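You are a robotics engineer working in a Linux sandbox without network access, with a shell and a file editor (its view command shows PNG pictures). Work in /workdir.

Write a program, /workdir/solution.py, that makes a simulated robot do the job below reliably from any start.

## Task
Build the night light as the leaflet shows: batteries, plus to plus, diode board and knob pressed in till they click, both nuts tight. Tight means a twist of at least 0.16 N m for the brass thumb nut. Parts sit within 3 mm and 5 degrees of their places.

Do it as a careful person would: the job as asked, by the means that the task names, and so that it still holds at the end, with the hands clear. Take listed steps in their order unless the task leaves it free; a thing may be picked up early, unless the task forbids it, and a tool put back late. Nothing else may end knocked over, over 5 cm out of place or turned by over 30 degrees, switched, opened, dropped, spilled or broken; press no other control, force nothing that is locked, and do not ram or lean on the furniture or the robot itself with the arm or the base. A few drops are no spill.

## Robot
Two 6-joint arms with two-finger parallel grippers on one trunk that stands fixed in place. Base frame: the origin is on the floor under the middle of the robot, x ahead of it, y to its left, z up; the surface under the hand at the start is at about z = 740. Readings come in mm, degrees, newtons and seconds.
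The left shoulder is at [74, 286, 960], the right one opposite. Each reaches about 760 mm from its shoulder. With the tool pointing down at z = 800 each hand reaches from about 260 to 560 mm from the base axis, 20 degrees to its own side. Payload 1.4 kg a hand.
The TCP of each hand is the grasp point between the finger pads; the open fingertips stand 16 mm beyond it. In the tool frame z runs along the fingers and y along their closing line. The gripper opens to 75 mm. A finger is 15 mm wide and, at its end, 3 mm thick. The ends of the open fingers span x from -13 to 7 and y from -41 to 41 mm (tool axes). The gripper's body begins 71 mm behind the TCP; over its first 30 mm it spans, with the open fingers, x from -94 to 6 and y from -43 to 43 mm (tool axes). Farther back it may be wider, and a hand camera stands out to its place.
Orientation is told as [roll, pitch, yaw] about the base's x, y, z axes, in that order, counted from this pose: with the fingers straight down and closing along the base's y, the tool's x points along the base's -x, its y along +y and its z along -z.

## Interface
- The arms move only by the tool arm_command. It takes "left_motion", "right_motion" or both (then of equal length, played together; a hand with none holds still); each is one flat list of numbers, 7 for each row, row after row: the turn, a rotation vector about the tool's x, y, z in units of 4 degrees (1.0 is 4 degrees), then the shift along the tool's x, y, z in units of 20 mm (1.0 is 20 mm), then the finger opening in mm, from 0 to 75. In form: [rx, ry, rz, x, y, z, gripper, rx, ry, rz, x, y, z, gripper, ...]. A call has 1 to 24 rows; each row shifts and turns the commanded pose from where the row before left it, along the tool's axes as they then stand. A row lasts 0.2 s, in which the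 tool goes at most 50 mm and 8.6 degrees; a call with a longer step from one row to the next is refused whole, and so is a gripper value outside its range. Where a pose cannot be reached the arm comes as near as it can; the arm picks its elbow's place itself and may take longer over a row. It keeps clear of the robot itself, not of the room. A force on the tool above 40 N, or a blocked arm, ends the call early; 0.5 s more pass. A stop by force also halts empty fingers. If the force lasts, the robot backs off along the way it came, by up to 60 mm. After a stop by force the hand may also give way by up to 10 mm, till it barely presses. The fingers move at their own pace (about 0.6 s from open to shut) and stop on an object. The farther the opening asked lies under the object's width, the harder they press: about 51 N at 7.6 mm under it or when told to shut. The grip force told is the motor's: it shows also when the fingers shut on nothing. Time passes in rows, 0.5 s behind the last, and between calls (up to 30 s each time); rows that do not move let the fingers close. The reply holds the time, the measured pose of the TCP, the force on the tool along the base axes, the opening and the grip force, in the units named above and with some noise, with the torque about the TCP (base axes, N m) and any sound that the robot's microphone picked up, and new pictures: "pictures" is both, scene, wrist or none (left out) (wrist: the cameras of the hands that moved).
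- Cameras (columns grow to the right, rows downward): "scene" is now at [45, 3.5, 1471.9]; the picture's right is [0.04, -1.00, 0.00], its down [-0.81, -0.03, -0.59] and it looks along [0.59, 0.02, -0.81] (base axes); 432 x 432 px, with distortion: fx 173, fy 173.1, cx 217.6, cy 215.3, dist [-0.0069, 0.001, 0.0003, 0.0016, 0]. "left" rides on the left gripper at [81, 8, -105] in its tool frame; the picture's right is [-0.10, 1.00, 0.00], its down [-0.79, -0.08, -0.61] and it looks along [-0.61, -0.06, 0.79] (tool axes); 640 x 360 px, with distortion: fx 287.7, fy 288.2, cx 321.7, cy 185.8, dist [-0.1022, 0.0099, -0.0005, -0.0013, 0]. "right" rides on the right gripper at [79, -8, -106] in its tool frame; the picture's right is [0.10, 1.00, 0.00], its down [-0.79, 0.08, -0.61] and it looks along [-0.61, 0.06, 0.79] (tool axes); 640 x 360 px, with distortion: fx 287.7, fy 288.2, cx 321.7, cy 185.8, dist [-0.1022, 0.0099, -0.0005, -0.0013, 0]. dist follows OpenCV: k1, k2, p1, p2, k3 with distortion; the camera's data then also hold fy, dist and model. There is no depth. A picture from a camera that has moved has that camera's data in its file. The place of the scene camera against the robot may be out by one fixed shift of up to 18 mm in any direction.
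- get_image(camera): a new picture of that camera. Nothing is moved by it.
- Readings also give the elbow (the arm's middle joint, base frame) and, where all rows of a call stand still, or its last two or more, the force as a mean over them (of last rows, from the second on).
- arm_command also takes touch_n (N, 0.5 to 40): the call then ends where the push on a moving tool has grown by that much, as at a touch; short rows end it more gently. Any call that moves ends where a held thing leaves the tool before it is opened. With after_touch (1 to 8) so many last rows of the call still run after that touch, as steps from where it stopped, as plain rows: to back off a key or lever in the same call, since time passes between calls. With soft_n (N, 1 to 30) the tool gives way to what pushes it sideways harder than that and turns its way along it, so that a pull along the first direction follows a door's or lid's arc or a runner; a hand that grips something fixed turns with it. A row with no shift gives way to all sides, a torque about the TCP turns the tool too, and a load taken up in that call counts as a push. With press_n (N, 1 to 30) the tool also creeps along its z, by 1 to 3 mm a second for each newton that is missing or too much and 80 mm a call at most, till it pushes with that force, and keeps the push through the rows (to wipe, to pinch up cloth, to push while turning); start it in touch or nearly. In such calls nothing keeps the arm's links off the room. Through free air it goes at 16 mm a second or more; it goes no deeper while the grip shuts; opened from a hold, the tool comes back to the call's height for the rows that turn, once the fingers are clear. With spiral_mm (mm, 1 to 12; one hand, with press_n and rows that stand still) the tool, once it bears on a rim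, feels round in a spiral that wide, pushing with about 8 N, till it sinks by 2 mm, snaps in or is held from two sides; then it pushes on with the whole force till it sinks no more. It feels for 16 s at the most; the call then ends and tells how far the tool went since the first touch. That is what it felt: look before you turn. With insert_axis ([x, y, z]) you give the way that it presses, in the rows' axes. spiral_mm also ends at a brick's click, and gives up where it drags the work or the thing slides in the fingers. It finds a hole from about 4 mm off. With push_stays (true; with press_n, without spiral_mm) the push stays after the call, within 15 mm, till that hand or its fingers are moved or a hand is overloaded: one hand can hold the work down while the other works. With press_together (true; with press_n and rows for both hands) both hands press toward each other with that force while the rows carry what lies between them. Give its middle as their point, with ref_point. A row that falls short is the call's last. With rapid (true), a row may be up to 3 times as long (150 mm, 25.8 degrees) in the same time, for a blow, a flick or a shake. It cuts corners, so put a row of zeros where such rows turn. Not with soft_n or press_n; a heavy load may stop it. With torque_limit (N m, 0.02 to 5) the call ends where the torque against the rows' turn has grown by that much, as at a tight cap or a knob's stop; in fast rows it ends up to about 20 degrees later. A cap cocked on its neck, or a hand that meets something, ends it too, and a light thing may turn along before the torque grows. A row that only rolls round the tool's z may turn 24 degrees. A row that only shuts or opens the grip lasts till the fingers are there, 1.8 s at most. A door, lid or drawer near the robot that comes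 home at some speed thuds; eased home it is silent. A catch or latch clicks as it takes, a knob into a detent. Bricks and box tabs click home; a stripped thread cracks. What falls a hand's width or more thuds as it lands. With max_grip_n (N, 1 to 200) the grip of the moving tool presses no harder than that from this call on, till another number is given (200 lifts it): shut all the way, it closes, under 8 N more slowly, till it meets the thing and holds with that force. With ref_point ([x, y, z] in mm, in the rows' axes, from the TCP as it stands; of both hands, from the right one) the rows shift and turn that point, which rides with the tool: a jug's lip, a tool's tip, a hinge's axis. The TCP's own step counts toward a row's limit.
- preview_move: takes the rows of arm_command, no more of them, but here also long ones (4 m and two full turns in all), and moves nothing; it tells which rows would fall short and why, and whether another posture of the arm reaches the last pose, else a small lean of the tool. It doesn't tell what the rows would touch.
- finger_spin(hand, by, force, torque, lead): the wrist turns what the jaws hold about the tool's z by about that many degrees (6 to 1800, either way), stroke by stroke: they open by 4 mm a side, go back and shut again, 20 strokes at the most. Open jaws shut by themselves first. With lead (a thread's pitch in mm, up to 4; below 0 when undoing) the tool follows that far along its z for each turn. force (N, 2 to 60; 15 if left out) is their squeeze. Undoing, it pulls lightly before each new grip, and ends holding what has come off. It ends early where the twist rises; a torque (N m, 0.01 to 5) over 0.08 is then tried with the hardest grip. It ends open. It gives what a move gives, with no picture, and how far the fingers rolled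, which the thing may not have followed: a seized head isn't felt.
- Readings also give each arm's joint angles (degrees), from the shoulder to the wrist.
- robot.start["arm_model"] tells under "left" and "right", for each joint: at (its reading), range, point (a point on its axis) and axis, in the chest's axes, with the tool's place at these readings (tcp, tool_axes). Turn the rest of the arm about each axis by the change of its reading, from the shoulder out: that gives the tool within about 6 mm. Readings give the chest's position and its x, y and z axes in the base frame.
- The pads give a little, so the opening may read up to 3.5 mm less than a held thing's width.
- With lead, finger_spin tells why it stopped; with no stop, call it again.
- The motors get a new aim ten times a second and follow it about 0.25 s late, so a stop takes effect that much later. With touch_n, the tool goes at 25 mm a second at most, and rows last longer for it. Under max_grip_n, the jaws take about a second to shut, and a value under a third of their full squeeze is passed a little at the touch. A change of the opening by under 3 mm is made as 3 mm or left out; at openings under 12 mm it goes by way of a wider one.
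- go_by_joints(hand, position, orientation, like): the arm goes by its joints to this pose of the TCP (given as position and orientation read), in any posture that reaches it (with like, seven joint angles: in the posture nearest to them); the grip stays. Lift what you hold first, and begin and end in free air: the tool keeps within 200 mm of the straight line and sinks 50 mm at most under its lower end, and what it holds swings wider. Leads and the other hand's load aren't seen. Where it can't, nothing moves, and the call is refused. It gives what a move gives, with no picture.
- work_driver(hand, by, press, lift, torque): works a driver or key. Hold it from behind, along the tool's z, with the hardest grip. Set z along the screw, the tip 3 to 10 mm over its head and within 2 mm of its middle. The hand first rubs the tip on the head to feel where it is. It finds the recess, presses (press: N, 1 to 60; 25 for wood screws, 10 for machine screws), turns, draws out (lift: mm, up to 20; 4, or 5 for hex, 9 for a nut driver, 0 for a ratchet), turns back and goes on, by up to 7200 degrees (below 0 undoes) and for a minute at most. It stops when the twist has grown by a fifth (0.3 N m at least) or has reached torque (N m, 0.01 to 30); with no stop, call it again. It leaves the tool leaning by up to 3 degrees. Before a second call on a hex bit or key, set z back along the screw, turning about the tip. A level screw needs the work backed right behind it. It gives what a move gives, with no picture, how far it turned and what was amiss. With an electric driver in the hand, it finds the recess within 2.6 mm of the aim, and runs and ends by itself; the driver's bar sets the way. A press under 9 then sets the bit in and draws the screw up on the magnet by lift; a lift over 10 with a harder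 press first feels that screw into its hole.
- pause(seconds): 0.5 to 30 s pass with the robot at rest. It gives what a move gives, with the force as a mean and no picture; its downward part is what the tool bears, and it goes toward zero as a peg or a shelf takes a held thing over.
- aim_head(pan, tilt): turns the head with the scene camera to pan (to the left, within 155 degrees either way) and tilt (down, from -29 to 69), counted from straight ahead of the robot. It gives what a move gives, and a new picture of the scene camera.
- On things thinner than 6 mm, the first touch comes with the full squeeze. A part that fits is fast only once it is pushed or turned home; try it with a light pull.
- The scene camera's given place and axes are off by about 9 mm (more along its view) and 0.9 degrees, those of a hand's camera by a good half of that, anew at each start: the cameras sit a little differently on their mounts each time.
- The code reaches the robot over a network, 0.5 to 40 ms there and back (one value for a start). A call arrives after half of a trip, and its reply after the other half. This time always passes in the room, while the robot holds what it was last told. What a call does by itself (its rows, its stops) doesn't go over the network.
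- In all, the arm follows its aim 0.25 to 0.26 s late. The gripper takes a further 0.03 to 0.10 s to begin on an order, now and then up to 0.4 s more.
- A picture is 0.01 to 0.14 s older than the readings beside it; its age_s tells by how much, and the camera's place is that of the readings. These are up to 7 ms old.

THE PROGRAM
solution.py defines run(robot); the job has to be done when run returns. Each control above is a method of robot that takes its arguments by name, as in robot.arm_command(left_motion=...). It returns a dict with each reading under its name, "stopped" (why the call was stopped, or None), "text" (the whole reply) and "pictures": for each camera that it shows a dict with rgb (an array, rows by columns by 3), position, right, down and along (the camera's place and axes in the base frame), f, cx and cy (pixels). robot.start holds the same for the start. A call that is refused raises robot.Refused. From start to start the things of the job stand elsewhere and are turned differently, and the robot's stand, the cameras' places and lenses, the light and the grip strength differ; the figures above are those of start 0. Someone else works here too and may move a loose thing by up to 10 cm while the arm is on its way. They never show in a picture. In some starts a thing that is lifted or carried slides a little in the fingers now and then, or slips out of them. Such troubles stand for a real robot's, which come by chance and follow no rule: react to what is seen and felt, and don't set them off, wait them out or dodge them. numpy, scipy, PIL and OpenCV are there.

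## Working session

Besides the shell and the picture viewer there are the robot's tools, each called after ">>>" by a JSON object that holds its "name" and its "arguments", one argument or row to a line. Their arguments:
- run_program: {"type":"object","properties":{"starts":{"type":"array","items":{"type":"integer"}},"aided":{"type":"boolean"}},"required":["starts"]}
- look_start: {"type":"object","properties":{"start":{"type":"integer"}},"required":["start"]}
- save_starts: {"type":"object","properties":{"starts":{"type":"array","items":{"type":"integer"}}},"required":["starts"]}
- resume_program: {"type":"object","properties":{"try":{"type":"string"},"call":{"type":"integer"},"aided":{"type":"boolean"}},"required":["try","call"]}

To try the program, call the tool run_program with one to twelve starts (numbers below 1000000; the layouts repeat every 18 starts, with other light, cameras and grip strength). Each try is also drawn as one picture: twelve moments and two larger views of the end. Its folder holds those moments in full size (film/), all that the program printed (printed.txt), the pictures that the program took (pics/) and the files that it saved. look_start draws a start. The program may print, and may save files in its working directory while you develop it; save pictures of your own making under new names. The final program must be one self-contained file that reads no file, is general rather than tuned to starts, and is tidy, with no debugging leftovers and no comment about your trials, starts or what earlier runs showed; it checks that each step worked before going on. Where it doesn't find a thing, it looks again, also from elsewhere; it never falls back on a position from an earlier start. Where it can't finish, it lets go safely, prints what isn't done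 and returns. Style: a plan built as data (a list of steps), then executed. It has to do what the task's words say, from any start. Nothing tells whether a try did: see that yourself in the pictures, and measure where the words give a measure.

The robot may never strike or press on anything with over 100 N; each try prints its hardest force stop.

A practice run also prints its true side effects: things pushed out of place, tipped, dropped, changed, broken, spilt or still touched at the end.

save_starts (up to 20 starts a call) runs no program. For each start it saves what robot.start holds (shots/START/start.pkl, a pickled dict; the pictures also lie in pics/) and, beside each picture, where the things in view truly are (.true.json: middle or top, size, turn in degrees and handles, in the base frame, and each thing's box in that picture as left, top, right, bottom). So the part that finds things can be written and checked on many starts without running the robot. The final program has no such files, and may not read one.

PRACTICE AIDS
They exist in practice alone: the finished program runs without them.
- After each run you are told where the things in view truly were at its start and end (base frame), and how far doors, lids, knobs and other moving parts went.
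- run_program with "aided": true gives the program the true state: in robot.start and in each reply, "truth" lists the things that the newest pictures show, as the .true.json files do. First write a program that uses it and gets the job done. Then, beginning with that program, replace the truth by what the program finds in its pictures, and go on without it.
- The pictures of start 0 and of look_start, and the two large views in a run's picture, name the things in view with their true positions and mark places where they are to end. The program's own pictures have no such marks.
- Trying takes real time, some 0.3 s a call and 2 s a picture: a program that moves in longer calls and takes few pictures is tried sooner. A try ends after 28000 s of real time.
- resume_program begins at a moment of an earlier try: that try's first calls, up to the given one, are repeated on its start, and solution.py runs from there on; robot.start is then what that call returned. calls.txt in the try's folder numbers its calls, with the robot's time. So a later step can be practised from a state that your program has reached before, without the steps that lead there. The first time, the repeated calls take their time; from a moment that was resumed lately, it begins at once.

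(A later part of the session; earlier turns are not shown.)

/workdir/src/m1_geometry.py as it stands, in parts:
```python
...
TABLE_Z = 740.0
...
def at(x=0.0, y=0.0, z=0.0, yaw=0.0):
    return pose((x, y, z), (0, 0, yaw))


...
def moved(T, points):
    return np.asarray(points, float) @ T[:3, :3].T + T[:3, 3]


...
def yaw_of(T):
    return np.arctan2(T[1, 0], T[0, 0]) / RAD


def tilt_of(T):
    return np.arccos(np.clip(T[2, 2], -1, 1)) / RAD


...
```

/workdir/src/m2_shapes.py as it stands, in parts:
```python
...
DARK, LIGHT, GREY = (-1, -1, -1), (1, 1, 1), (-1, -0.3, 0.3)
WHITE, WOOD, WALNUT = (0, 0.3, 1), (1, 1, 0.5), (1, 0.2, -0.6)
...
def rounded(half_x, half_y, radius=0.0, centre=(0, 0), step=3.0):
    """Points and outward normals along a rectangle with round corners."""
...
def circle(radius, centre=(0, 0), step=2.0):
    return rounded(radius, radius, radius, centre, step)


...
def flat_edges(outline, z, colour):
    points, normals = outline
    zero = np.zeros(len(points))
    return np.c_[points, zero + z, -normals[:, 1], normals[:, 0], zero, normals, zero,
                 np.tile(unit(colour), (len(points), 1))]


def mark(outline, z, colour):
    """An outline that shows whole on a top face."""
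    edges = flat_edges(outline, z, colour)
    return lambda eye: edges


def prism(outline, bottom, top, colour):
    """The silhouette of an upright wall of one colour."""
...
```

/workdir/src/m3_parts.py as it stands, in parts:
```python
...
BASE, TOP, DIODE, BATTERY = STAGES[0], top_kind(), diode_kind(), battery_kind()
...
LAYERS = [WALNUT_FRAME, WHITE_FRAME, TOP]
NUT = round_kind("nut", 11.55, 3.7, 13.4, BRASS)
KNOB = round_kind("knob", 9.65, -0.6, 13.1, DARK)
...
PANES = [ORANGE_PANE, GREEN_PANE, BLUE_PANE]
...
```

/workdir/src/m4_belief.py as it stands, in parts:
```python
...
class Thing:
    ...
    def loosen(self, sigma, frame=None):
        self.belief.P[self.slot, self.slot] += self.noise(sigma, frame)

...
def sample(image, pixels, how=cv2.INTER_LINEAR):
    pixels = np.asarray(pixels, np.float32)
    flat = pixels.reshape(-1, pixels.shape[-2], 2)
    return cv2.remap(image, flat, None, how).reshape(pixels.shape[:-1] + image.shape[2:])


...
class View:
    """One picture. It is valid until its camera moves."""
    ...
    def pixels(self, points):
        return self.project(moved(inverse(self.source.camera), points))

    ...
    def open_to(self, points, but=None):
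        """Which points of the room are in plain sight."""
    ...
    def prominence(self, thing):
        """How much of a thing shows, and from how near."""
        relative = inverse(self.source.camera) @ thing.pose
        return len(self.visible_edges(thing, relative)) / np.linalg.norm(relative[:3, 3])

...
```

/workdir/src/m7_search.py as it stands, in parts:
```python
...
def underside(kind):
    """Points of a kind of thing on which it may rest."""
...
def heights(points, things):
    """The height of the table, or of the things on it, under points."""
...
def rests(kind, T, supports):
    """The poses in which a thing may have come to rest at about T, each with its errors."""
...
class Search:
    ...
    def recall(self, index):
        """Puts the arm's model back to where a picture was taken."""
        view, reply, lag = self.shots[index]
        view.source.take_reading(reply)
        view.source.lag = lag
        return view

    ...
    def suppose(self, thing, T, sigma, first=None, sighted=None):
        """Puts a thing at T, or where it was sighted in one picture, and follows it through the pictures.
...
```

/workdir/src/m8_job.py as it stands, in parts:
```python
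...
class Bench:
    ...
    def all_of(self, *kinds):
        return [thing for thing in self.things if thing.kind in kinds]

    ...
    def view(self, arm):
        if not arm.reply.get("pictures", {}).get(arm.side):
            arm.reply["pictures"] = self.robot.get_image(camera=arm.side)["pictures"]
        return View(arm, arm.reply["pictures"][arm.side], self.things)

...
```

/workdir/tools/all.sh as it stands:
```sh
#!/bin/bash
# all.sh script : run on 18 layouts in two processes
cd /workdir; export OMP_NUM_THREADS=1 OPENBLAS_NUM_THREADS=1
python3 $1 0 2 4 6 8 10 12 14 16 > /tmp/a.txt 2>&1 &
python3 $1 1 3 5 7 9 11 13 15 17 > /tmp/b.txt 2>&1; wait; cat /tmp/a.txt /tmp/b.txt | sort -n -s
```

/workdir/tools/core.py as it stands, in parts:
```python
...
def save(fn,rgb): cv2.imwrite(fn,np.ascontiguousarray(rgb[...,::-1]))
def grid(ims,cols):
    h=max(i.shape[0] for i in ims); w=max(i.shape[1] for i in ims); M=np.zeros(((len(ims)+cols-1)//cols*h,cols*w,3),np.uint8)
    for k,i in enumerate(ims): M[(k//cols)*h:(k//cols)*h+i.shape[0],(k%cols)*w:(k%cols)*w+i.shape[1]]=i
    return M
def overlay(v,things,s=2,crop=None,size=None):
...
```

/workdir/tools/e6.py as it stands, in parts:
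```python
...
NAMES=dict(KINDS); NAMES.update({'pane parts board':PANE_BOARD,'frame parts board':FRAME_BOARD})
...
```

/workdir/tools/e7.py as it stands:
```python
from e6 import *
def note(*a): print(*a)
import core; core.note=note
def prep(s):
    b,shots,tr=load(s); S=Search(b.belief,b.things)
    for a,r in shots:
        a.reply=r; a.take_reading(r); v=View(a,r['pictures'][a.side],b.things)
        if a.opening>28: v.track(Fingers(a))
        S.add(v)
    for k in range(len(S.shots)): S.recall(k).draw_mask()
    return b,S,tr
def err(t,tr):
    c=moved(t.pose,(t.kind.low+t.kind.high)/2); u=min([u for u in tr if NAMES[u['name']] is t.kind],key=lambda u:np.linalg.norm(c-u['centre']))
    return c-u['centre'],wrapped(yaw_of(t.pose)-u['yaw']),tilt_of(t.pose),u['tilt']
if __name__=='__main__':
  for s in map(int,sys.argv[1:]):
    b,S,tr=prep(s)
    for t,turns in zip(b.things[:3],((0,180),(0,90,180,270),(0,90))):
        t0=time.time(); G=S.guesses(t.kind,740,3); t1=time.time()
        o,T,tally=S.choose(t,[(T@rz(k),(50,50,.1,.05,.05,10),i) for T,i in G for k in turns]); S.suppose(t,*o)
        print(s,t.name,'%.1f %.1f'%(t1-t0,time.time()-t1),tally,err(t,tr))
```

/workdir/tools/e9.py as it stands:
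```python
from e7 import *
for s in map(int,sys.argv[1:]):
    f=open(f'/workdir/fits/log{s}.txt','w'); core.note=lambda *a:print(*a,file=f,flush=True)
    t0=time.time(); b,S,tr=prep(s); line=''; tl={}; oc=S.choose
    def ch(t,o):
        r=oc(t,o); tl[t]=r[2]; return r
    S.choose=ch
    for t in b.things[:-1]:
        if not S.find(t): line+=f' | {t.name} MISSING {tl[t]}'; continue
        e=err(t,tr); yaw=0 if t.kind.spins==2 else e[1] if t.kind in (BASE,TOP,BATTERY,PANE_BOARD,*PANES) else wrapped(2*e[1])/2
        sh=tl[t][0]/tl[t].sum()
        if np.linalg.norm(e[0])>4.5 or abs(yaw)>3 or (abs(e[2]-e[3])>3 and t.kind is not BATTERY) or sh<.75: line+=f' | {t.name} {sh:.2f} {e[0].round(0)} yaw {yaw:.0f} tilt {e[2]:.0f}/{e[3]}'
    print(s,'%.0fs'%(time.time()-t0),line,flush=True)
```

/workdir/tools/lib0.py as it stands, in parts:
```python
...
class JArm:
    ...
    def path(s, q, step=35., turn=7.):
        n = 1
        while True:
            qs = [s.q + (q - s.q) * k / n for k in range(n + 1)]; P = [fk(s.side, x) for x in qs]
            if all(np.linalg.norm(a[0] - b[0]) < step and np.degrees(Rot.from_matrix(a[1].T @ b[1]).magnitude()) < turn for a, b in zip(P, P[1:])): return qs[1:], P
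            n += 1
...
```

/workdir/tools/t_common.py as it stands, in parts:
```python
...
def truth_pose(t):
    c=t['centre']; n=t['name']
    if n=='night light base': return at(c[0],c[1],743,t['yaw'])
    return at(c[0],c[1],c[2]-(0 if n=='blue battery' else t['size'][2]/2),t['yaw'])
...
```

```bash
cd /workdir; for s in 0 8 11 15; do echo "== $s"; grep -n "" fits/log$s.txt | awk -F: '{print $2}' | sed -n '/found battery/,$p' | tail -n +8 | cut -c1-130; done | head -150
```

```text
== 0
  found battery True [ 438.36 -167.69  752.92    0.04   -0.03  102.58] [449.  33.]
      try [ 371.15 -155.39  743.05  -11.47   -9.65   -0.97] -> [ 376.79 -150.61  740.26   -3.39  -13.12    0.24] [397.  99.]
      try [ 448.   -426.97  745.53   25.68   -0.      0.  ] -> [ 449.54 -430.5   745.57   -0.94   -0.61   -0.06] [329.   6.]
      try [ 660. -340.  740.    0.    0.    0.] -> [ 663.08 -341.46  739.94   -0.04   -0.05    0.  ] [190.  18.]
      try [ 372. -144.  740.    0.    0.    0.] -> [ 374.58 -150.69  739.82   -0.02   -0.17    0.  ] [422. 106.]
      try [550.83 490.86 746.   -26.62  -7.52  -1.78] -> [555.62 492.51 747.41 -33.32 -18.23   0.41] [ 82. 126.]
      try [ 449.47 -427.35  745.53   25.68   -0.01   -0.06] -> [ 449.55 -429.85  745.68   -0.89   -0.48    0.42] [328.   6.]
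      try [ 449.47 -430.38  746.02    0.      0.     -0.06] -> [ 449.34 -430.05  745.97   -0.11   -0.01   -0.06] [326.   8.]
  found nut True [ 449.55 -429.85  745.68   -0.89   -0.48    0.42] [328.   6.]
      try [ 371.15 -155.39  743.05  -11.47   -9.65   -0.97] -> [ 376.56 -150.44  740.44   -3.35  -12.76    0.37] [413. 107.]
      try [ 660. -340.  740.    0.    0.    0.] -> [ 663.06 -341.39  739.94   -0.04   -0.05    0.  ] [190.  18.]
      try [ 372. -144.  740.    0.    0.    0.] -> [ 374.58 -150.58  739.82   -0.02   -0.16    0.  ] [421. 107.]
      try [550.83 490.86 746.   -26.62  -7.52  -1.78] -> [551.35 493.38 748.02 -36.97 -13.39  -1.49] [ 90. 105.]
      try [710.  76. 740.   0.   0.   0.] -> [713.71  74.64 740.     0.     0.     0.  ] [ 0. 76.]
      try [ 375.02 -152.3   743.03  -14.22   -3.87   -0.48] -> [ 375.94 -152.19  739.77   -9.73   -6.87    0.21] [434.  97.]
      try [ 374.56 -152.43  743.15  -15.31   -0.      0.  ] -> [ 375.98 -152.31  739.72  -10.55   -7.39    1.52] [422. 109.]
      try [ 375.48 -152.2   743.15  -13.32   -7.76   -0.91] -> [ 376.17 -152.29  739.76   -9.88   -9.2    -0.21] [422. 112.]
  found nut True [ 375.94 -152.19  739.77   -9.73   -6.87    0.21] [434.  97.]
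      try [718.  42. 740.   0.   0.   0.] -> [720.9   37.96 740.     0.     0.     0.  ] [ 0. 68.]
      try [550.83 495.23 744.34 -23.27  -7.34  -1.51] -> [552.44 497.28 747.19 -37.19  -5.53  -3.39] [104.  73.]
      try [ 660. -340.  740.    0.    0.    0.] -> [ 663.45 -341.15  739.99   -0.06    0.01    0.  ] [143.  38.]
      try [631.55 305.48 743.67  -4.21  20.52   0.76] -> [633.54 302.47 743.73 -10.5   44.01   0.77] [ 87. 185.]
      try [268. 116. 740.   0.   0.   0.] -> [269.17 112.57 740.     0.     0.     0.  ] [ 0. 68.]
      try [ 663.45 -341.14  740.      0.      0.      0.  ] -> [ 663.6  -341.12  739.98   -0.06    0.01    0.  ] [143.  38.]
  found knob True [ 663.6  -341.12  739.98   -0.06    0.01    0.  ] [143.  38.]
== 8
  found battery True [ 236.18 -172.57  752.98   -0.04   -0.05  -67.93] [247.  39.]
      try [ 512. -302.  740.    0.    0.    0.] -> [ 512.25 -299.37  739.83   -0.01   -0.04    0.  ] [326.  14.]
      try [ 244.   -230.    745.97    0.      0.      0.  ] -> [ 244.35 -227.78  745.87   -0.07    0.06    0.  ] [223.  55.]
      try [ 200. -266.  740.    0.    0.    0.] -> [ 194.87 -263.25  739.99   -0.04   -0.01    0.  ] [187.  41.]
      try [344.   300.   746.03   0.     0.     0.  ] -> [344.75 300.49 746.03   0.     0.     0.  ] [ 0. 74.]
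      try [558.  10. 740.   0.   0.   0.] -> [560.52  12.59 740.     0.     0.     0.  ] [ 0. 76.]
      try [ 512.25 -299.37  740.      0.      0.      0.  ] -> [ 512.2  -299.29  739.83   -0.01   -0.04    0.  ] [326.  15.]
  found nut True [ 512.2  -299.29  739.83   -0.01   -0.04    0.  ] [326.  15.]
      try [ 244.   -230.    745.97    0.      0.      0.  ] -> [ 244.31 -227.8   745.89   -0.07    0.06    0.  ] [224.  54.]
      try [ 200. -266.  740.    0.    0.    0.] -> [ 194.76 -263.2   740.     -0.04   -0.01    0.  ] [186.  42.]
      try [344.   300.   746.03   0.     0.     0.  ] -> [344.75 300.49 746.03   0.     0.     0.  ] [ 0. 74.]
      try [558.  10. 740.   0.   0.   0.] -> [560.52  12.59 740.     0.     0.     0.  ] [ 0. 76.]
      try [419.2  309.   751.69 -25.31   7.11   1.6 ] -> [413.72 314.09 751.67 -25.25   7.1    1.6 ] [ 0. 76.]
      try [ 244.32 -227.79  745.97    0.      0.      0.  ] -> [ 244.37 -227.7   745.89   -0.07    0.06   -0.  ] [223.  55.]
  found nut True [ 244.37 -227.7   745.89   -0.07    0.06   -0.  ] [223.  55.]
      try [562. 110. 740.   0.   0.   0.] -> [562.84 105.74 739.99  -0.01   0.    -0.  ] [ 36. 168.]
      try [342.   300.   746.03   0.     0.     0.  ] -> [342.76 300.49 746.03   0.     0.     0.  ] [ 0. 63.]
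      try [469.21 480.08 753.27  35.51 -11.87   3.82] -> [442.55 462.89 753.01  35.43 -11.85   3.82] [ 0. 68.]
      try [423.   306.67 751.49 -28.37   9.13   2.31] -> [417.79 312.07 751.47 -28.31   9.12   2.31] [ 0. 69.]
      try [400.   324.   746.03   0.     0.     0.  ] -> [400.35 323.38 746.03   0.     0.     0.  ] [ 0. 92.]
  found knob False [0. 0. 0. 0. 0. 0.] [0. 0.]
== 11
  found battery True [ 297.25 -217.11  747.03   -0.01    0.01  102.15] [307.  61.]
      try [ 340. -334.  740.    0.    0.    0.] -> [ 338.04 -333.51  740.03   -0.11   -0.01   -0.  ] [397.  24.]
      try [ 414.   -302.    745.99    0.      0.      0.  ] -> [ 415.81 -302.34  745.72   -0.15   -0.19   -0.  ] [483. 116.]
      try [ 480.   -426.    745.99    0.      0.      0.  ] -> [ 479.36 -424.1   745.95   -0.07   -0.05    0.  ] [341.  10.]
      try [560.   388.   746.03   0.     0.     0.  ] -> [558.46 386.48 746.03   0.     0.     0.  ] [  0. 133.]
      try [564.   402.   756.03   0.     0.     0.  ] -> [554.72 392.52 756.03   0.     0.     0.  ] [ 0. 70.]
      try [ 338.04 -333.5   740.      0.      0.      0.  ] -> [ 338.02 -333.51  740.03   -0.11   -0.01   -0.  ] [398.  23.]
  found nut True [ 338.02 -333.51  740.03   -0.11   -0.01   -0.  ] [398.  23.]
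      try [ 414.   -302.    745.99    0.      0.      0.  ] -> [ 415.8  -302.34  745.71   -0.15   -0.19   -0.  ] [484. 115.]
      try [ 480.   -426.    745.99    0.      0.      0.  ] -> [ 479.34 -424.15  745.94   -0.07   -0.05    0.  ] [341.  10.]
      try [560.   388.   746.03   0.     0.     0.  ] -> [558.46 386.48 746.03   0.     0.     0.  ] [  0. 133.]
      try [564.   402.   756.03   0.     0.     0.  ] -> [554.73 392.5  756.03   0.     0.     0.  ] [ 0. 69.]
      try [716. 158. 740.   0.   0.   0.] -> [719.05 155.24 740.     0.     0.     0.  ] [ 0. 76.]
      try [ 415.78 -302.32  745.99    0.      0.      0.  ] -> [ 415.86 -302.37  745.71   -0.15   -0.19   -0.  ] [481. 118.]
  found nut True [ 415.86 -302.37  745.71   -0.15   -0.19   -0.  ] [481. 118.]
      try [ 478. -426.  746.    0.    0.    0.] -> [ 479.91 -424.4   746.     -0.02   -0.02    0.  ] [214. 120.]
      try [ 368.2  -280.    743.18   -0.    -18.32   -0.  ] -> [ 363.97 -279.2   741.86   18.29  -23.77    2.23] [118. 190.]
      try [535.31 222.51 751.67 -29.86   6.37   1.7 ] -> [530.17 228.97 751.81 -25.85   5.97   1.26] [ 80. 250.]
      try [ 447.45 -205.32  748.    -10.89    4.54    0.43] -> [ 444.34 -203.43  747.99  -10.86    4.53    0.43] [ 0. 70.]
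      try [278. 518. 740.   0.   0.   0.] -> [279.4  519.61 740.     0.     0.     0.  ] [ 0. 67.]
      try [ 479.9 -424.4  746.     0.     0.     0. ] -> [ 480.17 -424.26  746.     -0.02   -0.02    0.  ] [213. 122.]
  found knob False [0. 0. 0. 0. 0. 0.] [213. 122.]
== 15
  found battery True [ 352.35 -205.02  752.96    0.      0.    -90.23] [317.  56.]
      try [ 398.   -274.    745.99    0.      0.      0.  ] -> [ 399.21 -274.41  745.72   -0.14   -0.18   -0.  ] [498.  99.]
      try [ 444.84 -425.63  752.19   37.68  -30.11   10.56] -> [ 444.5  -426.58  749.16    1.55  -29.17    0.12] [412. 103.]
      try [ 610. -406.  740.    0.    0.    0.] -> [ 612.64 -408.35  739.96   -0.03    0.03   -0.  ] [147.   8.]
      try [ 490.   -200.    759.99    0.      0.      0.  ] -> [ 478.39 -217.13  760.04   -0.01    0.     -0.  ] [ 27. 170.]
      try [ 560.   -316.    759.99    0.      0.      0.  ] -> [ 554.91 -319.11  759.98   -0.04   -0.03    0.  ] [ 25. 132.]
      try [ 399.19 -274.39  745.99    0.      0.      0.  ] -> [ 399.24 -274.44  745.73   -0.14   -0.17   -0.  ] [498.  98.]
  found nut True [ 399.24 -274.44  745.73   -0.14   -0.17   -0.  ] [498.  98.]
      try [ 444.84 -425.63  752.2    37.68  -30.11   10.56] -> [ 443.97 -426.39  749.01    1.27  -25.16    1.18] [421.  95.]
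      try [ 610. -406.  740.    0.    0.    0.] -> [ 612.74 -408.4   739.96   -0.04    0.03   -0.  ] [148.   7.]
      try [ 490. -200.  760.    0.    0.    0.] -> [ 478.44 -217.14  760.05   -0.01    0.     -0.  ] [ 27. 170.]
      try [ 560. -316.  760.    0.    0.    0.] -> [ 554.9  -319.01  759.99   -0.04   -0.03    0.  ] [ 25. 133.]
      try [ 490. -256.  760.    0.    0.    0.] -> [ 473.48 -263.37  760.      0.      0.      0.  ] [ 0. 69.]
      try [ 444.69 -426.13  753.22    3.3   -31.87    1.8 ] -> [ 445.53 -428.92  750.35   -9.55  -41.59   -2.12] [409.  89.]
      try [ 444.76 -426.51  753.33    0.27  -32.5     0.93] -> [ 445.52 -429.07  750.35   -9.7   -41.49   -2.08] [409.  86.]
      try [ 443.83 -422.15  755.39   37.89  -30.56   11.72] -> [ 442.71 -421.83  753.4    42.3   -32.82   12.17] [185. 337.]
  found nut True [ 445.52 -429.07  750.35   -9.7   -41.49   -2.08] [409.  86.]
      try [ 608. -404.  740.    0.    0.    0.] -> [ 613.12 -411.86  739.86    0.      0.01   -0.  ] [133.  25.]
      try [ 450.37 -280.    754.04    0.    -38.66    0.  ] -> [ 447.7  -282.02  753.65   13.71  -49.48    4.8 ] [ 36. 168.]
      try [ 356.   -435.8   743.18   18.34   -0.      0.  ] -> [ 353.74 -437.51  742.11   41.27    1.56    0.18] [105.  62.]
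      try [ 562.   -316.    760.01    0.      0.      0.  ] -> [ 554.26 -321.83  760.06   -0.03   -0.01   -0.  ] [137. 113.]
      try [386.   252.   746.02   0.     0.     0.  ] -> [386.54 252.84 746.02   0.     0.     0.  ] [ 0. 73.]
      try [ 613.12 -411.86  740.      0.      0.      0.  ] -> [ 613.58 -412.45  739.87   -0.02    0.     -0.  ] [151.  28.]
  found knob True [ 613.58 -412.45  739.87   -0.02    0.     -0.  ] [151.  28.]
```

```bash
cd /workdir; cat > tools/f3.py <<'E'
from e7 import *
core.note=lambda *a:None
ims=[]
for s in (8,0,11,3):
    b,S,tr=prep(s)
    for t in b.things[:3]:
        u=[u for u in tr if NAMES[u['name']] is t.kind][0]; S.suppose(t,truth_pose(u),(2,2,.1,.05,.05,.5))
    t=b.all_of(DIODE)[0]; u=[u for u in tr if NAMES[u['name']] is t.kind][0]
    print(s,S.suppose(t,*rests(DIODE,truth_pose(u),b.things[1:3])[0]),err(t,tr))
    ims+=([overlay(S.recall(k),[t],2,size=(260,200)) for k in range(len(S.shots)) if S.recall(k).prominence(t)>.1]*2)[:6]
    for kind in (NUT,KNOB):
      for u in [u for u in tr if NAMES[u['name']] is kind]:
        out=[]
        for k in range(len(S.shots)):
            v=S.recall(k); P=np.c_[circle(6.5)[0],np.full(len(circle(6.5)[0]),3)]+u['centre']
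            if v.open_to(P).all(): out.append(np.median(sample(v.smooth,v.pixels(P)[None])[0],0).astype(int))
        print('  ',kind.name,*out)
save('/workdir/view/a.png',grid(ims,6))
E
python3 tools/f3.py
```

```text
8 [293. 232.] (array([-0.17, -1.35,  1.22]), np.float64(-0.42336380248059413), np.float64(9.026807498634394), 8)
   nut [103  74   7] [67 49  1] [118  89   8]
   nut [ 92  90 111] [ 32 116  35] [150 104   9] [138  96   5] [151 107   7] [144  98   8] [ 26 105  31]
   knob [27 23 18] [73 69 68] [33 27 24]
0 [530. 187.] (array([-0.51, -0.67,  0.  ]), np.float64(-0.38794016245748253), np.float64(0.09646082735362908), 0)
   nut [ 43 126  42] [167 113  10] [183 126  13] [179 126  22] [ 40 124  42]
   nut [181 117  16] [171 116   9] [187 125  12] [164 111  13]
   knob [40 33 29] [34 26 23] [56 51 48] [119 115 111] [81 77 75] [72 64 61] [54 46 43]
11 [677. 137.] (array([-0.36, -0.17, -0.05]), np.float64(0.584152787772382), np.float64(0.115416101189019), 0)
   nut [167 118  17] [161 112   8] [246 210 148] [216 162  33] [155 106   7]
   nut [196 138  23] [176 120   8] [167 113   8] [162 109  11]
   knob [71 53 42] [55 40 26] [47 35 27] [67 55 48] [74 64 59] [96 86 81] [54 42 36] [43 31 24]
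3 [768. 258.] (array([ 0.37, -0.63, -0.06]), np.float64(0.6458432118970165), np.float64(0.11185090346632678), 0)
   nut [133  96  15] [131  94  15] [166 113  11] [227 168  29] [178 129  15] [245 209 133] [163 111  10]
   nut [136  98  16] [124  91   9] [171 116  10] [253 229 158] [227 168  31] [166 113  10]
   knob [40 29 22] [44 31 16] [53 39 32] [66 54 48] [114 104  97] [56 43 38] [46 35 28]
```

View /workdir/view/a.png

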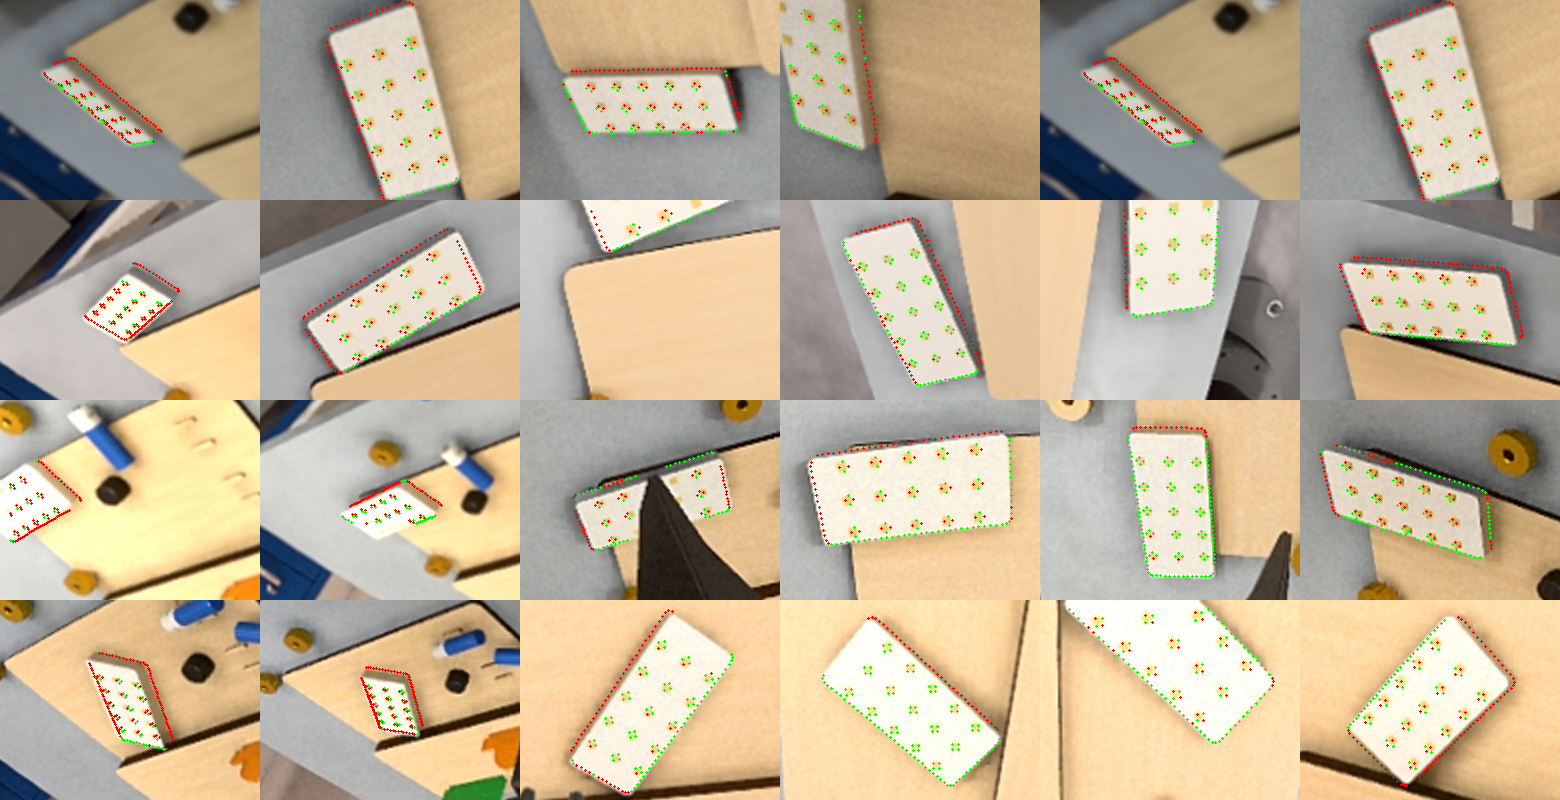

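```bash
cd /workdir; cat > tools/sub.py <<'E'
def sub(fn,*pairs):
    fn='/workdir/src/'+fn; import glob; fn=glob.glob(fn+'*')[0]; s=open(fn).read()
    for a,b in zip(pairs[::2],pairs[1::2]):
        assert s.count(a)==1,(fn,s.count(a),a)
        s=s.replace(a,b)
    open(fn,'w').write(s)
E
cat > /tmp/p.py <<'E'
import sys; sys.path.insert(0,'/workdir/tools')
from sub import sub
sub('m3','lamps + [prism(rounded(48, 21, 3.5), 0, 10, WHITE)]','lamps + [mark(rounded(48, 21, 3.5), 10, WHITE)]')
sub('m7','''            found.append((best[a, b], at(*(corner + cell * np.array([a, b])), level - kind.low[2], yaws[turns[a, b]])))
    return found
''','''            found.append((best[a, b], at(*(corner + cell * np.array([a, b])), level - kind.low[2], yaws[turns[a, b]])))
    return [(score, T) for score, T in found if kind.spins != 2 or brassy(view, T) == (kind is NUT)]


def brassy(view, T):
    """Whether a round part at T has the colour of brass."""
    colours = sample(view.smooth, view.pixels(moved(T, flat_edges(circle(6.5), 9, DARK)[None, :, :3])))
    return np.median(colours @ (0.4, 0, -1)) > 10
''',
'''    flat, middle = at(*T[:3, 3], yaw_of(T)), (kind.low + kind.high) / 2
    if kind in FLAT_KINDS:
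        return [(at(*T[:2, 3], TABLE_Z - kind.low[2], yaw_of(T)), (5, 5, 0.1, 0.05, 0.05, 3))]
    points = underside(kind)
    floor, planes, found = heights(moved(flat, points), supports), [], []
''','''    middle, points = (kind.low + kind.high) / 2, underside(kind)
    centre = moved(T, middle)
    flat = at(*centre[:2], heights(centre[None], [] if kind in FLAT_KINDS else supports)[0] - kind.low[2], yaw_of(T))
    if kind in FLAT_KINDS:
        return [(flat, (5, 5, 0.1, 0.05, 0.05, 3))]
    floor, planes, found = heights(moved(flat, points), supports), [], []
    if kind not in LAYERS:
        planes, found = [(0, 0, flat[2, 3] + kind.low[2])], [(flat, (4, 4, 0.3, 0.2, 0.2, 3))]
''',
"np.r_[moved(T, middle)[:2] - rest","np.r_[centre[:2] - rest",
"loose = min(tilt_of(rest) / 6, 1) if np.ptp(floor) < 1 or kind not in LAYERS else 0.2 + min(tilt_of(rest) / 8, 0.8)","loose = min(0.2 + tilt_of(rest) / 8, 1)",
"thing.loosen((40, 40, 0, 0, 0, 8))","thing.loosen((40, 40, 0, 0, 0, 8) if thing.kind in FLAT_KINDS else (20, 20, 3, 6, 6, 8))")
E
python3 /tmp/p.py; tools/all.sh tools/e9.py
```

```text
Still running in the background as job /tmp/bash_jobs.1000/f9a4506b5cf4 (pid 5565).
```

```bash
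cat /tmp/bash_jobs.1000/f9a4506b5cf4/stdout /tmp/bash_jobs.1000/f9a4506b5cf4/stderr
```

```text
0 106s 
1 106s  | nut MISSING [ 0. 64.] | knob 0.83 [-1.  0. -2.] yaw 0 tilt 8/19
2 96s  | knob 0.98 [-1. -1.  1.] yaw 0 tilt 29/32
3 100s 
4 95s 
5 95s  | knob 0.97 [-1.  0. -0.] yaw 0 tilt 6/0
6 98s 
7 98s  | orange pane MISSING [92. 66.]
8 92s 
9 93s  | knob 0.92 [ 1. -0. -2.] yaw 0 tilt 6/20
10 100s  | frame board 0.74 [ 0. -1.  0.] yaw 90 tilt 0/0 | top plate 0.91 [-3. -0. -7.] yaw -0 tilt 0/0 | walnut frame 0.86 [-4.  0. -1.] yaw -0 tilt 0/0 | white frame MISSING [992. 728.]
11 104s 
12 98s  | battery MISSING [0. 0.]
13 96s  | pane board 0.74 [-1.  0.  0.] yaw 0 tilt 0/0
14 88s  | frame board MISSING [726. 377.] | top plate MISSING [  0. 434.] | walnut frame MISSING [  0. 502.] | white frame MISSING [1023.  627.] | battery 0.72 [-0. -0. -0.] yaw -1 tilt 0/0 | nut MISSING [336. 186.]
15 90s 
16 100s  | white frame 0.85 [-6.  0.  2.] yaw 1 tilt 18/18
17 97s  | battery 0.74 [-1. -1. -0.] yaw -0 tilt 0/0
```

```bash
cd /workdir; show(){ echo "== $1"; awk -v pat="$2" '{buf=buf"\n"$0} /found/{ if ($0 ~ pat) print buf; buf=""}' fits/log$1.txt | cut -c1-125; }; show 1 "nut F"; show 7 orange; show 10 "frame board"; show 14 "frame board"; show 12 "battery F"; show 9 knob; show 16 white
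```

```text
== 1

      try [ 438.   -238.    745.98    0.      0.      0.  ] -> [ 440.23 -239.1   745.4    -4.35   -2.89   -0.12] [345. 169.]
      try [490.   -82.   759.98   0.     0.     0.  ] -> [481.45 -95.51 760.04   6.8  -11.03  -0.  ] [ 30. 134.]
      try [ 490.   -184.    759.98    0.      0.      0.  ] -> [ 479.61 -166.11  759.7    -1.98   -5.25   -0.  ] [ 23. 156.]
      try [ 484.   -152.    759.98    0.      0.      0.  ] -> [ 475.26 -153.78  751.95    1.77   43.64    4.02] [191. 180.]
      try [ 490.   -164.    759.98    0.      0.      0.  ] -> [ 474.87 -157.22  754.42    1.35   35.91   -0.53] [174. 231.]
      try [ 439.88 -238.57  745.98    0.      0.     -0.01] -> [ 439.88 -238.57  745.98    0.      0.     -0.01] [ 0. 64.]
      try [ 439.88 -238.57  745.98    0.      0.     -0.01] -> [ 439.88 -238.57  745.98    0.      0.     -0.01] [ 0. 64.]
  found nut False [0. 0. 0. 0. 0. 0.] [ 0. 64.]
== 7

      try [522.28 -79.57 745.9   -0.11   0.04 -89.86] -> [521.33 -79.09 745.78  -0.18   3.35 -90.35] [92. 66.]
      try [597.28 -79.39 745.78  -0.11   0.04 -89.86] -> [597.28 -79.39 745.78  -0.11   0.04 -89.86] [ 0. 76.]
      try [ 522.58 -207.57  746.     -0.11    0.04  -89.86] -> [ 522.58 -207.57  746.     -0.11    0.04  -89.86] [ 0. 78.]
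      try [ 597.58 -207.39  745.88   -0.11    0.04  -89.86] -> [ 597.58 -207.39  745.88   -0.11    0.04  -89.86] [ 0. 70.]
  found orange pane False [0. 0. 0. 0. 0. 0.] [92. 66.]
== 10

      try [516. 288. 740.   0.  -0. 180.] -> [ 516.25  285.24  740.04   -0.16   -0.   -179.24] [1127.  392.]
      try [516. 288. 740.   0.   0. -90.] -> [517.01 286.96 740.02  -0.03   0.05 -89.37] [1200.  348.]
      try [426. 288. 740.   0.  -0. 180.] -> [ 416.27  285.73  740.02    0.06   -0.02 -179.85] [136. 471.]
      try [426. 288. 740.   0.   0. -90.] -> [445.87 288.02 740.    -0.02   0.   -89.49] [142. 470.]
      try [594. 288. 740.   0.  -0. 180.] -> [594. 288. 740.   0.  -0. 180.] [  0. 250.]
      try [594. 288. 740.   0.   0. -90.] -> [590.16 287.56 740.01  -0.03   0.07 -89.38] [761. 683.]
      try [517.01 286.96 740.     0.     0.   -89.37] -> [517.01 286.96 740.     0.     0.   -89.37] [  0. 211.]
      try [517.01 286.96 740.     0.     0.     0.63] -> [516.3  285.3  740.04  -0.     0.1    0.77] [1129.  391.]
  found frame board True [516.3  285.3  740.04  -0.     0.1    0.77] [1129.  391.]
== 14

      try [396. 504. 740.   0.   0. -92.] -> [397.1  502.94 740.     0.01   0.02 -90.18] [834. 257.]
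      try [396. 504. 740.   0.   0.  -2.] -> [401.23 497.84 740.     0.03   0.03   0.03] [726. 379.]
      try [336. 504. 740.   0.  -0. 180.] -> [336. 504. 740.   0.  -0. 180.] [  0. 191.]
      try [336. 504. 740.   0.   0. -90.] -> [336. 504. 740.   0.   0. -90.] [  0. 196.]
      try [504. 510. 740.   0.   0. -88.] -> [504.37 503.01 740.01   0.     0.01 -90.14] [120. 369.]
      try [504. 510. 740.   0.   0.   2.] -> [504. 510. 740.   0.   0.   2.] [  0. 185.]
      try [397.1  502.94 740.     0.     0.   -90.18] -> [397.59 502.97 740.01  -0.08   0.1  -89.54] [710. 381.]
      try [397.1  502.94 740.     0.     0.    -0.18] -> [400.51 498.12 740.     0.03   0.03   0.09] [726. 377.]
  found frame board False [0. 0. 0. 0. 0. 0.] [726. 377.]
== 12

      try [292. -52. 747.   0.   0.  90.] -> [293.29 -58.96 741.65 -16.49  16.5   87.76] [ 58. 217.]
      try [ 378. -116.  753.    0.    0. -170.] -> [ 376.85 -115.43  753.08    1.21    0.11 -165.85] [ 34. 172.]
      try [296. -64. 753.   0.   0. -80.] -> [295.1  -65.93 752.41   5.19   6.46 -83.76] [150. 285.]
      try [ 384.    342.    753.03    0.      0.   -100.  ] -> [ 383.54  342.32  753.02   -0.     -0.   -100.  ] [ 0. 93.]
      try [ 506. -224.  767.    0.    0.   80.] -> [ 500.44 -229.01  766.93    2.66   -3.15   89.33] [ 22. 125.]
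  found battery False [0. 0. 0. 0. 0. 0.] [0. 0.]
== 9

      try [ 424. -154.  740.    0.    0.    0.] -> [ 426.24 -152.3   742.91  -17.77   -0.84   -0.16] [395.  19.]
      try [588. 480. 740.   0.   0.   0.] -> [585.33 478.26 749.37 -20.99  11.02  -1.34] [140. 110.]
      try [664.  38. 740.   0.   0.   0.] -> [666.71  33.03 739.95 -11.91   0.92  -0.01] [ 46. 159.]
      try [676.  66. 740.   0.   0.   0.] -> [679.3   66.68 742.01  -3.91  14.6    0.  ] [ 36. 171.]
      try [ 398.   -204.    745.99    0.      0.      0.  ] -> [ 396.53 -203.69  745.96    0.      0.      0.  ] [ 0. 68.]
      try [ 426.14 -150.16  740.      0.      0.     -0.03] -> [ 426.77 -149.97  740.22   -0.27   -0.1    -0.03] [369.  58.]
      try [ 426.14 -150.16  740.      0.      0.     -0.03] -> [ 427.05 -151.22  740.69   -6.19   -1.34   -0.06] [376.  32.]
  found knob True [ 427.05 -151.22  740.69   -6.19   -1.34   -0.06] [376.  32.]
== 16

      try [ 467.93  277.38  749.76   -0.46   24.63 -174.27] -> [ 469.09  276.46  749.78   -0.46   24.47 -174.32] [  0. 287.]
      try [626.55 447.74 748.92 -14.22  11.93 -79.36] -> [626.11 452.58 751.12 -14.67  13.31 -77.07] [1332.  241.]
      try [ 511.93  281.49  750.6    -0.21   26.65 -173.94] -> [ 512.04  279.96  750.6    -0.22   26.49 -174.03] [  0. 354.]
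      try [ 212. -160.  740.    0.    0.  -76.] -> [ 213.56 -170.04  740.28    0.      0.    -76.  ] [  0. 358.]
      try [630.55 419.74 748.92 -14.22  11.93 -79.36] -> [626.88 441.93 750.5  -14.66  13.78 -76.6 ] [1136.  518.]
      try [626.23 452.52 748.92 -14.37  11.62 -77.33] -> [626.61 453.04 750.25 -14.6   13.21 -77.08] [1339.  237.]
  found white frame True [626.61 453.04 750.25 -14.6   13.21 -77.08] [1339.  237.]
```

```bash
cd /workdir; cat > tools/f4.py <<'E'
# f4.py s kindname ... : crops of all survey views at true places
from e7 import *
core.note=lambda *a:None
ims=[]
for s,name in zip(sys.argv[1::2],sys.argv[2::2]):
    b,S,tr=prep(int(s))
    for t in b.things[:3]:
        u=[u for u in tr if NAMES[u['name']] is t.kind][0]; S.suppose(t,truth_pose(u),(2,2,.1,.05,.05,.5))
    n=int(name[-1]) if name[-1].isdigit() else 0; name=name.rstrip('01')
    t=[t for t in b.things if t.name==name][0]; u=[u for u in tr if NAMES[u['name']] is t.kind][n]
    print(s,name,S.suppose(t,*rests(t.kind,truth_pose(u),b.things[1:3])[0]) if t.kind not in PANES else S.suppose(t,truth_pose(u),(2,2,.5,1,1,1)),err(t,tr),u['centre'])
    ks=sorted(range(len(S.shots)),key=lambda k:-S.recall(k).prominence(t))[:6]
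    ims+=[overlay(S.recall(k),[t],.7 if 'board' in name or 'frame' in name else 2,size=(260,200)) if S.recall(k).prominence(t) else np.zeros((9,9,3),np.uint8) for k in ks]
save('/workdir/view/a.png',grid(ims,6))
E
python3 tools/f4.py 1 nut0 1 nut1 7 "orange pane" 12 battery0 12 battery1 14 "frame board"
```

```text
1 nut [ 0. 63.] (array([ 0.  ,  0.  , -0.02]), np.float64(0.0), np.float64(0.0), 0) [440.0, -238.0, 753.0]
1 nut [472.  28.] (array([-0.71, -1.16, -0.07]), np.float64(5.822575786851303e-06), np.float64(0.06690040829879329), 0) [430.0, -345.0, 747.0]
7 orange pane [90. 68.] (array([ 0.13, -0.98, -0.08]), np.float64(-0.40558141045124785), np.float64(3.1229727737429487), 0) [523.0, -79.0, 775.0]
12 battery [421. 103.] (array([-1.73,  0.02, -0.11]), np.float64(0.25342938870647913), np.float64(0.12970526377938404), 0) [353.0, -105.0, 753.0]
12 battery [277. 196.] (array([-3.43, -0.31, -3.75]), np.float64(-0.7670012198332756), np.float64(0.46998732988632647), 10) [297.0, -49.0, 751.0]
14 frame board [843. 247.] (array([-0.78, -0.68,  0.03]), np.float64(-0.087312360785603), np.float64(0.11459580916139496), 0) [400.0, 502.0, 748.0]
```

View /workdir/view/a.png

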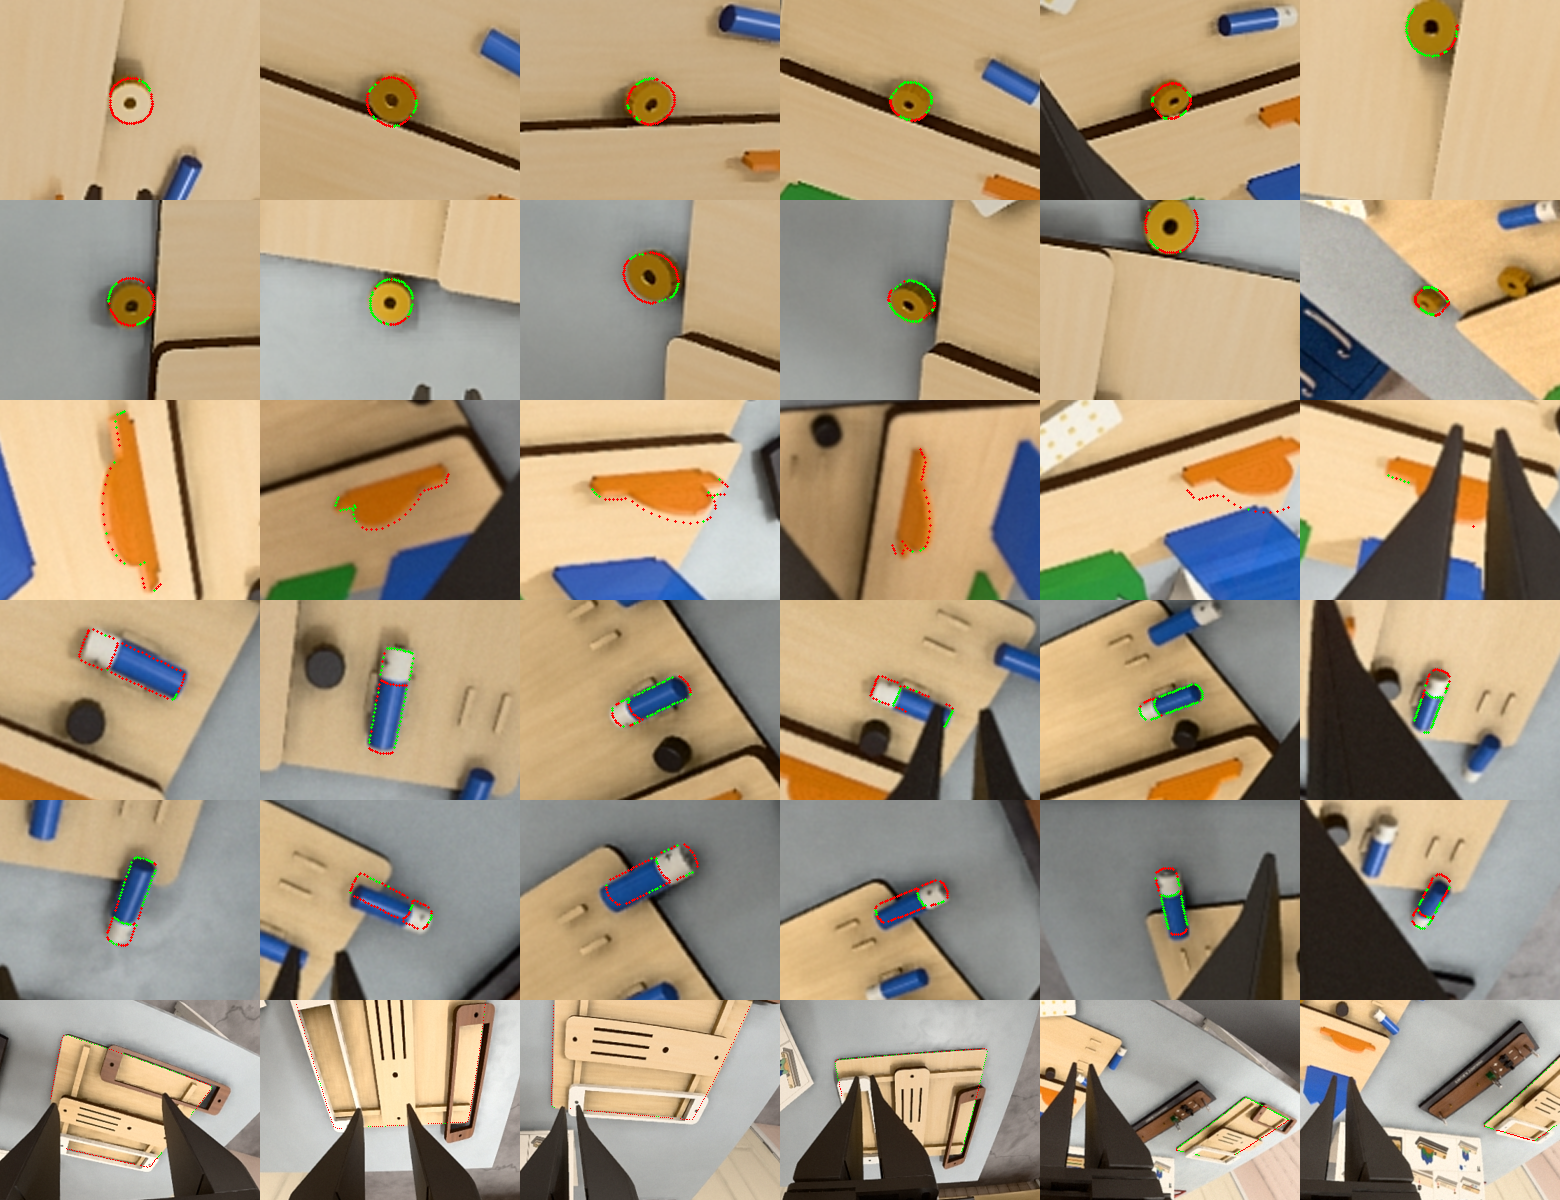

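```bash
cd /workdir; cat > tools/f3.py <<'E'
from e7 import *
core.note=lambda *a:None
s=int(sys.argv[1]); b,S,tr=prep(s); name=sys.argv[2]
for t in b.things[:3]:
    u=[u for u in tr if NAMES[u['name']] is t.kind][0]; S.suppose(t,truth_pose(u),(2,2,.1,.05,.05,.5))
t=[t for t in b.things if t.name==name][0]; u=[u for u in tr if NAMES[u['name']] is t.kind][0]
of=View.fit; ims=[]
def fit(v,th):
    ims.append(overlay(v,[th],3,size=(390,300))); f=of(v,th); print(v.source.side,f and (round(f.share,2),f.count,round(f.surprise,1)),err(t,tr)[:3]); return f
View.fit=fit; S.suppose(t,truth_pose(u),(2,2,.5,1,1,1)); View.fit=of
save('/workdir/view/a.png',grid(ims,4))
E
python3 tools/f3.py 7 "orange pane"
```

```text
right (np.float64(0.91), np.int64(29), np.float64(3.6)) (array([0., 0., 0.]), np.float64(0.0), np.float64(0.0))
left (np.float64(0.86), np.int64(32), np.float64(4.5)) (array([ 1.23, -1.26, -0.09]), np.float64(-1.2431335825874896), np.float64(4.404634207773391))
right (np.float64(0.81), np.int64(30), np.float64(5.2)) (array([-0.21, -1.07, -0.1 ]), np.float64(-0.6513969928968777), np.float64(3.3280667431073034))
left (np.float64(0.88), np.int64(29), np.float64(2.0)) (array([-0.21, -1.07, -0.1 ]), np.float64(-0.6513969928968777), np.float64(3.3280667431073034))
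right (np.float64(0.21), np.int64(4), np.float64(2.5)) (array([ 0.13, -0.98, -0.08]), np.float64(-0.40558141045124785), np.float64(3.1229727737429487))
right None (array([ 0.13, -0.98, -0.08]), np.float64(-0.40558141045124785), np.float64(3.1229727737429487))
right None (array([ 0.13, -0.98, -0.08]), np.float64(-0.40558141045124785), np.float64(3.1229727737429487))
```

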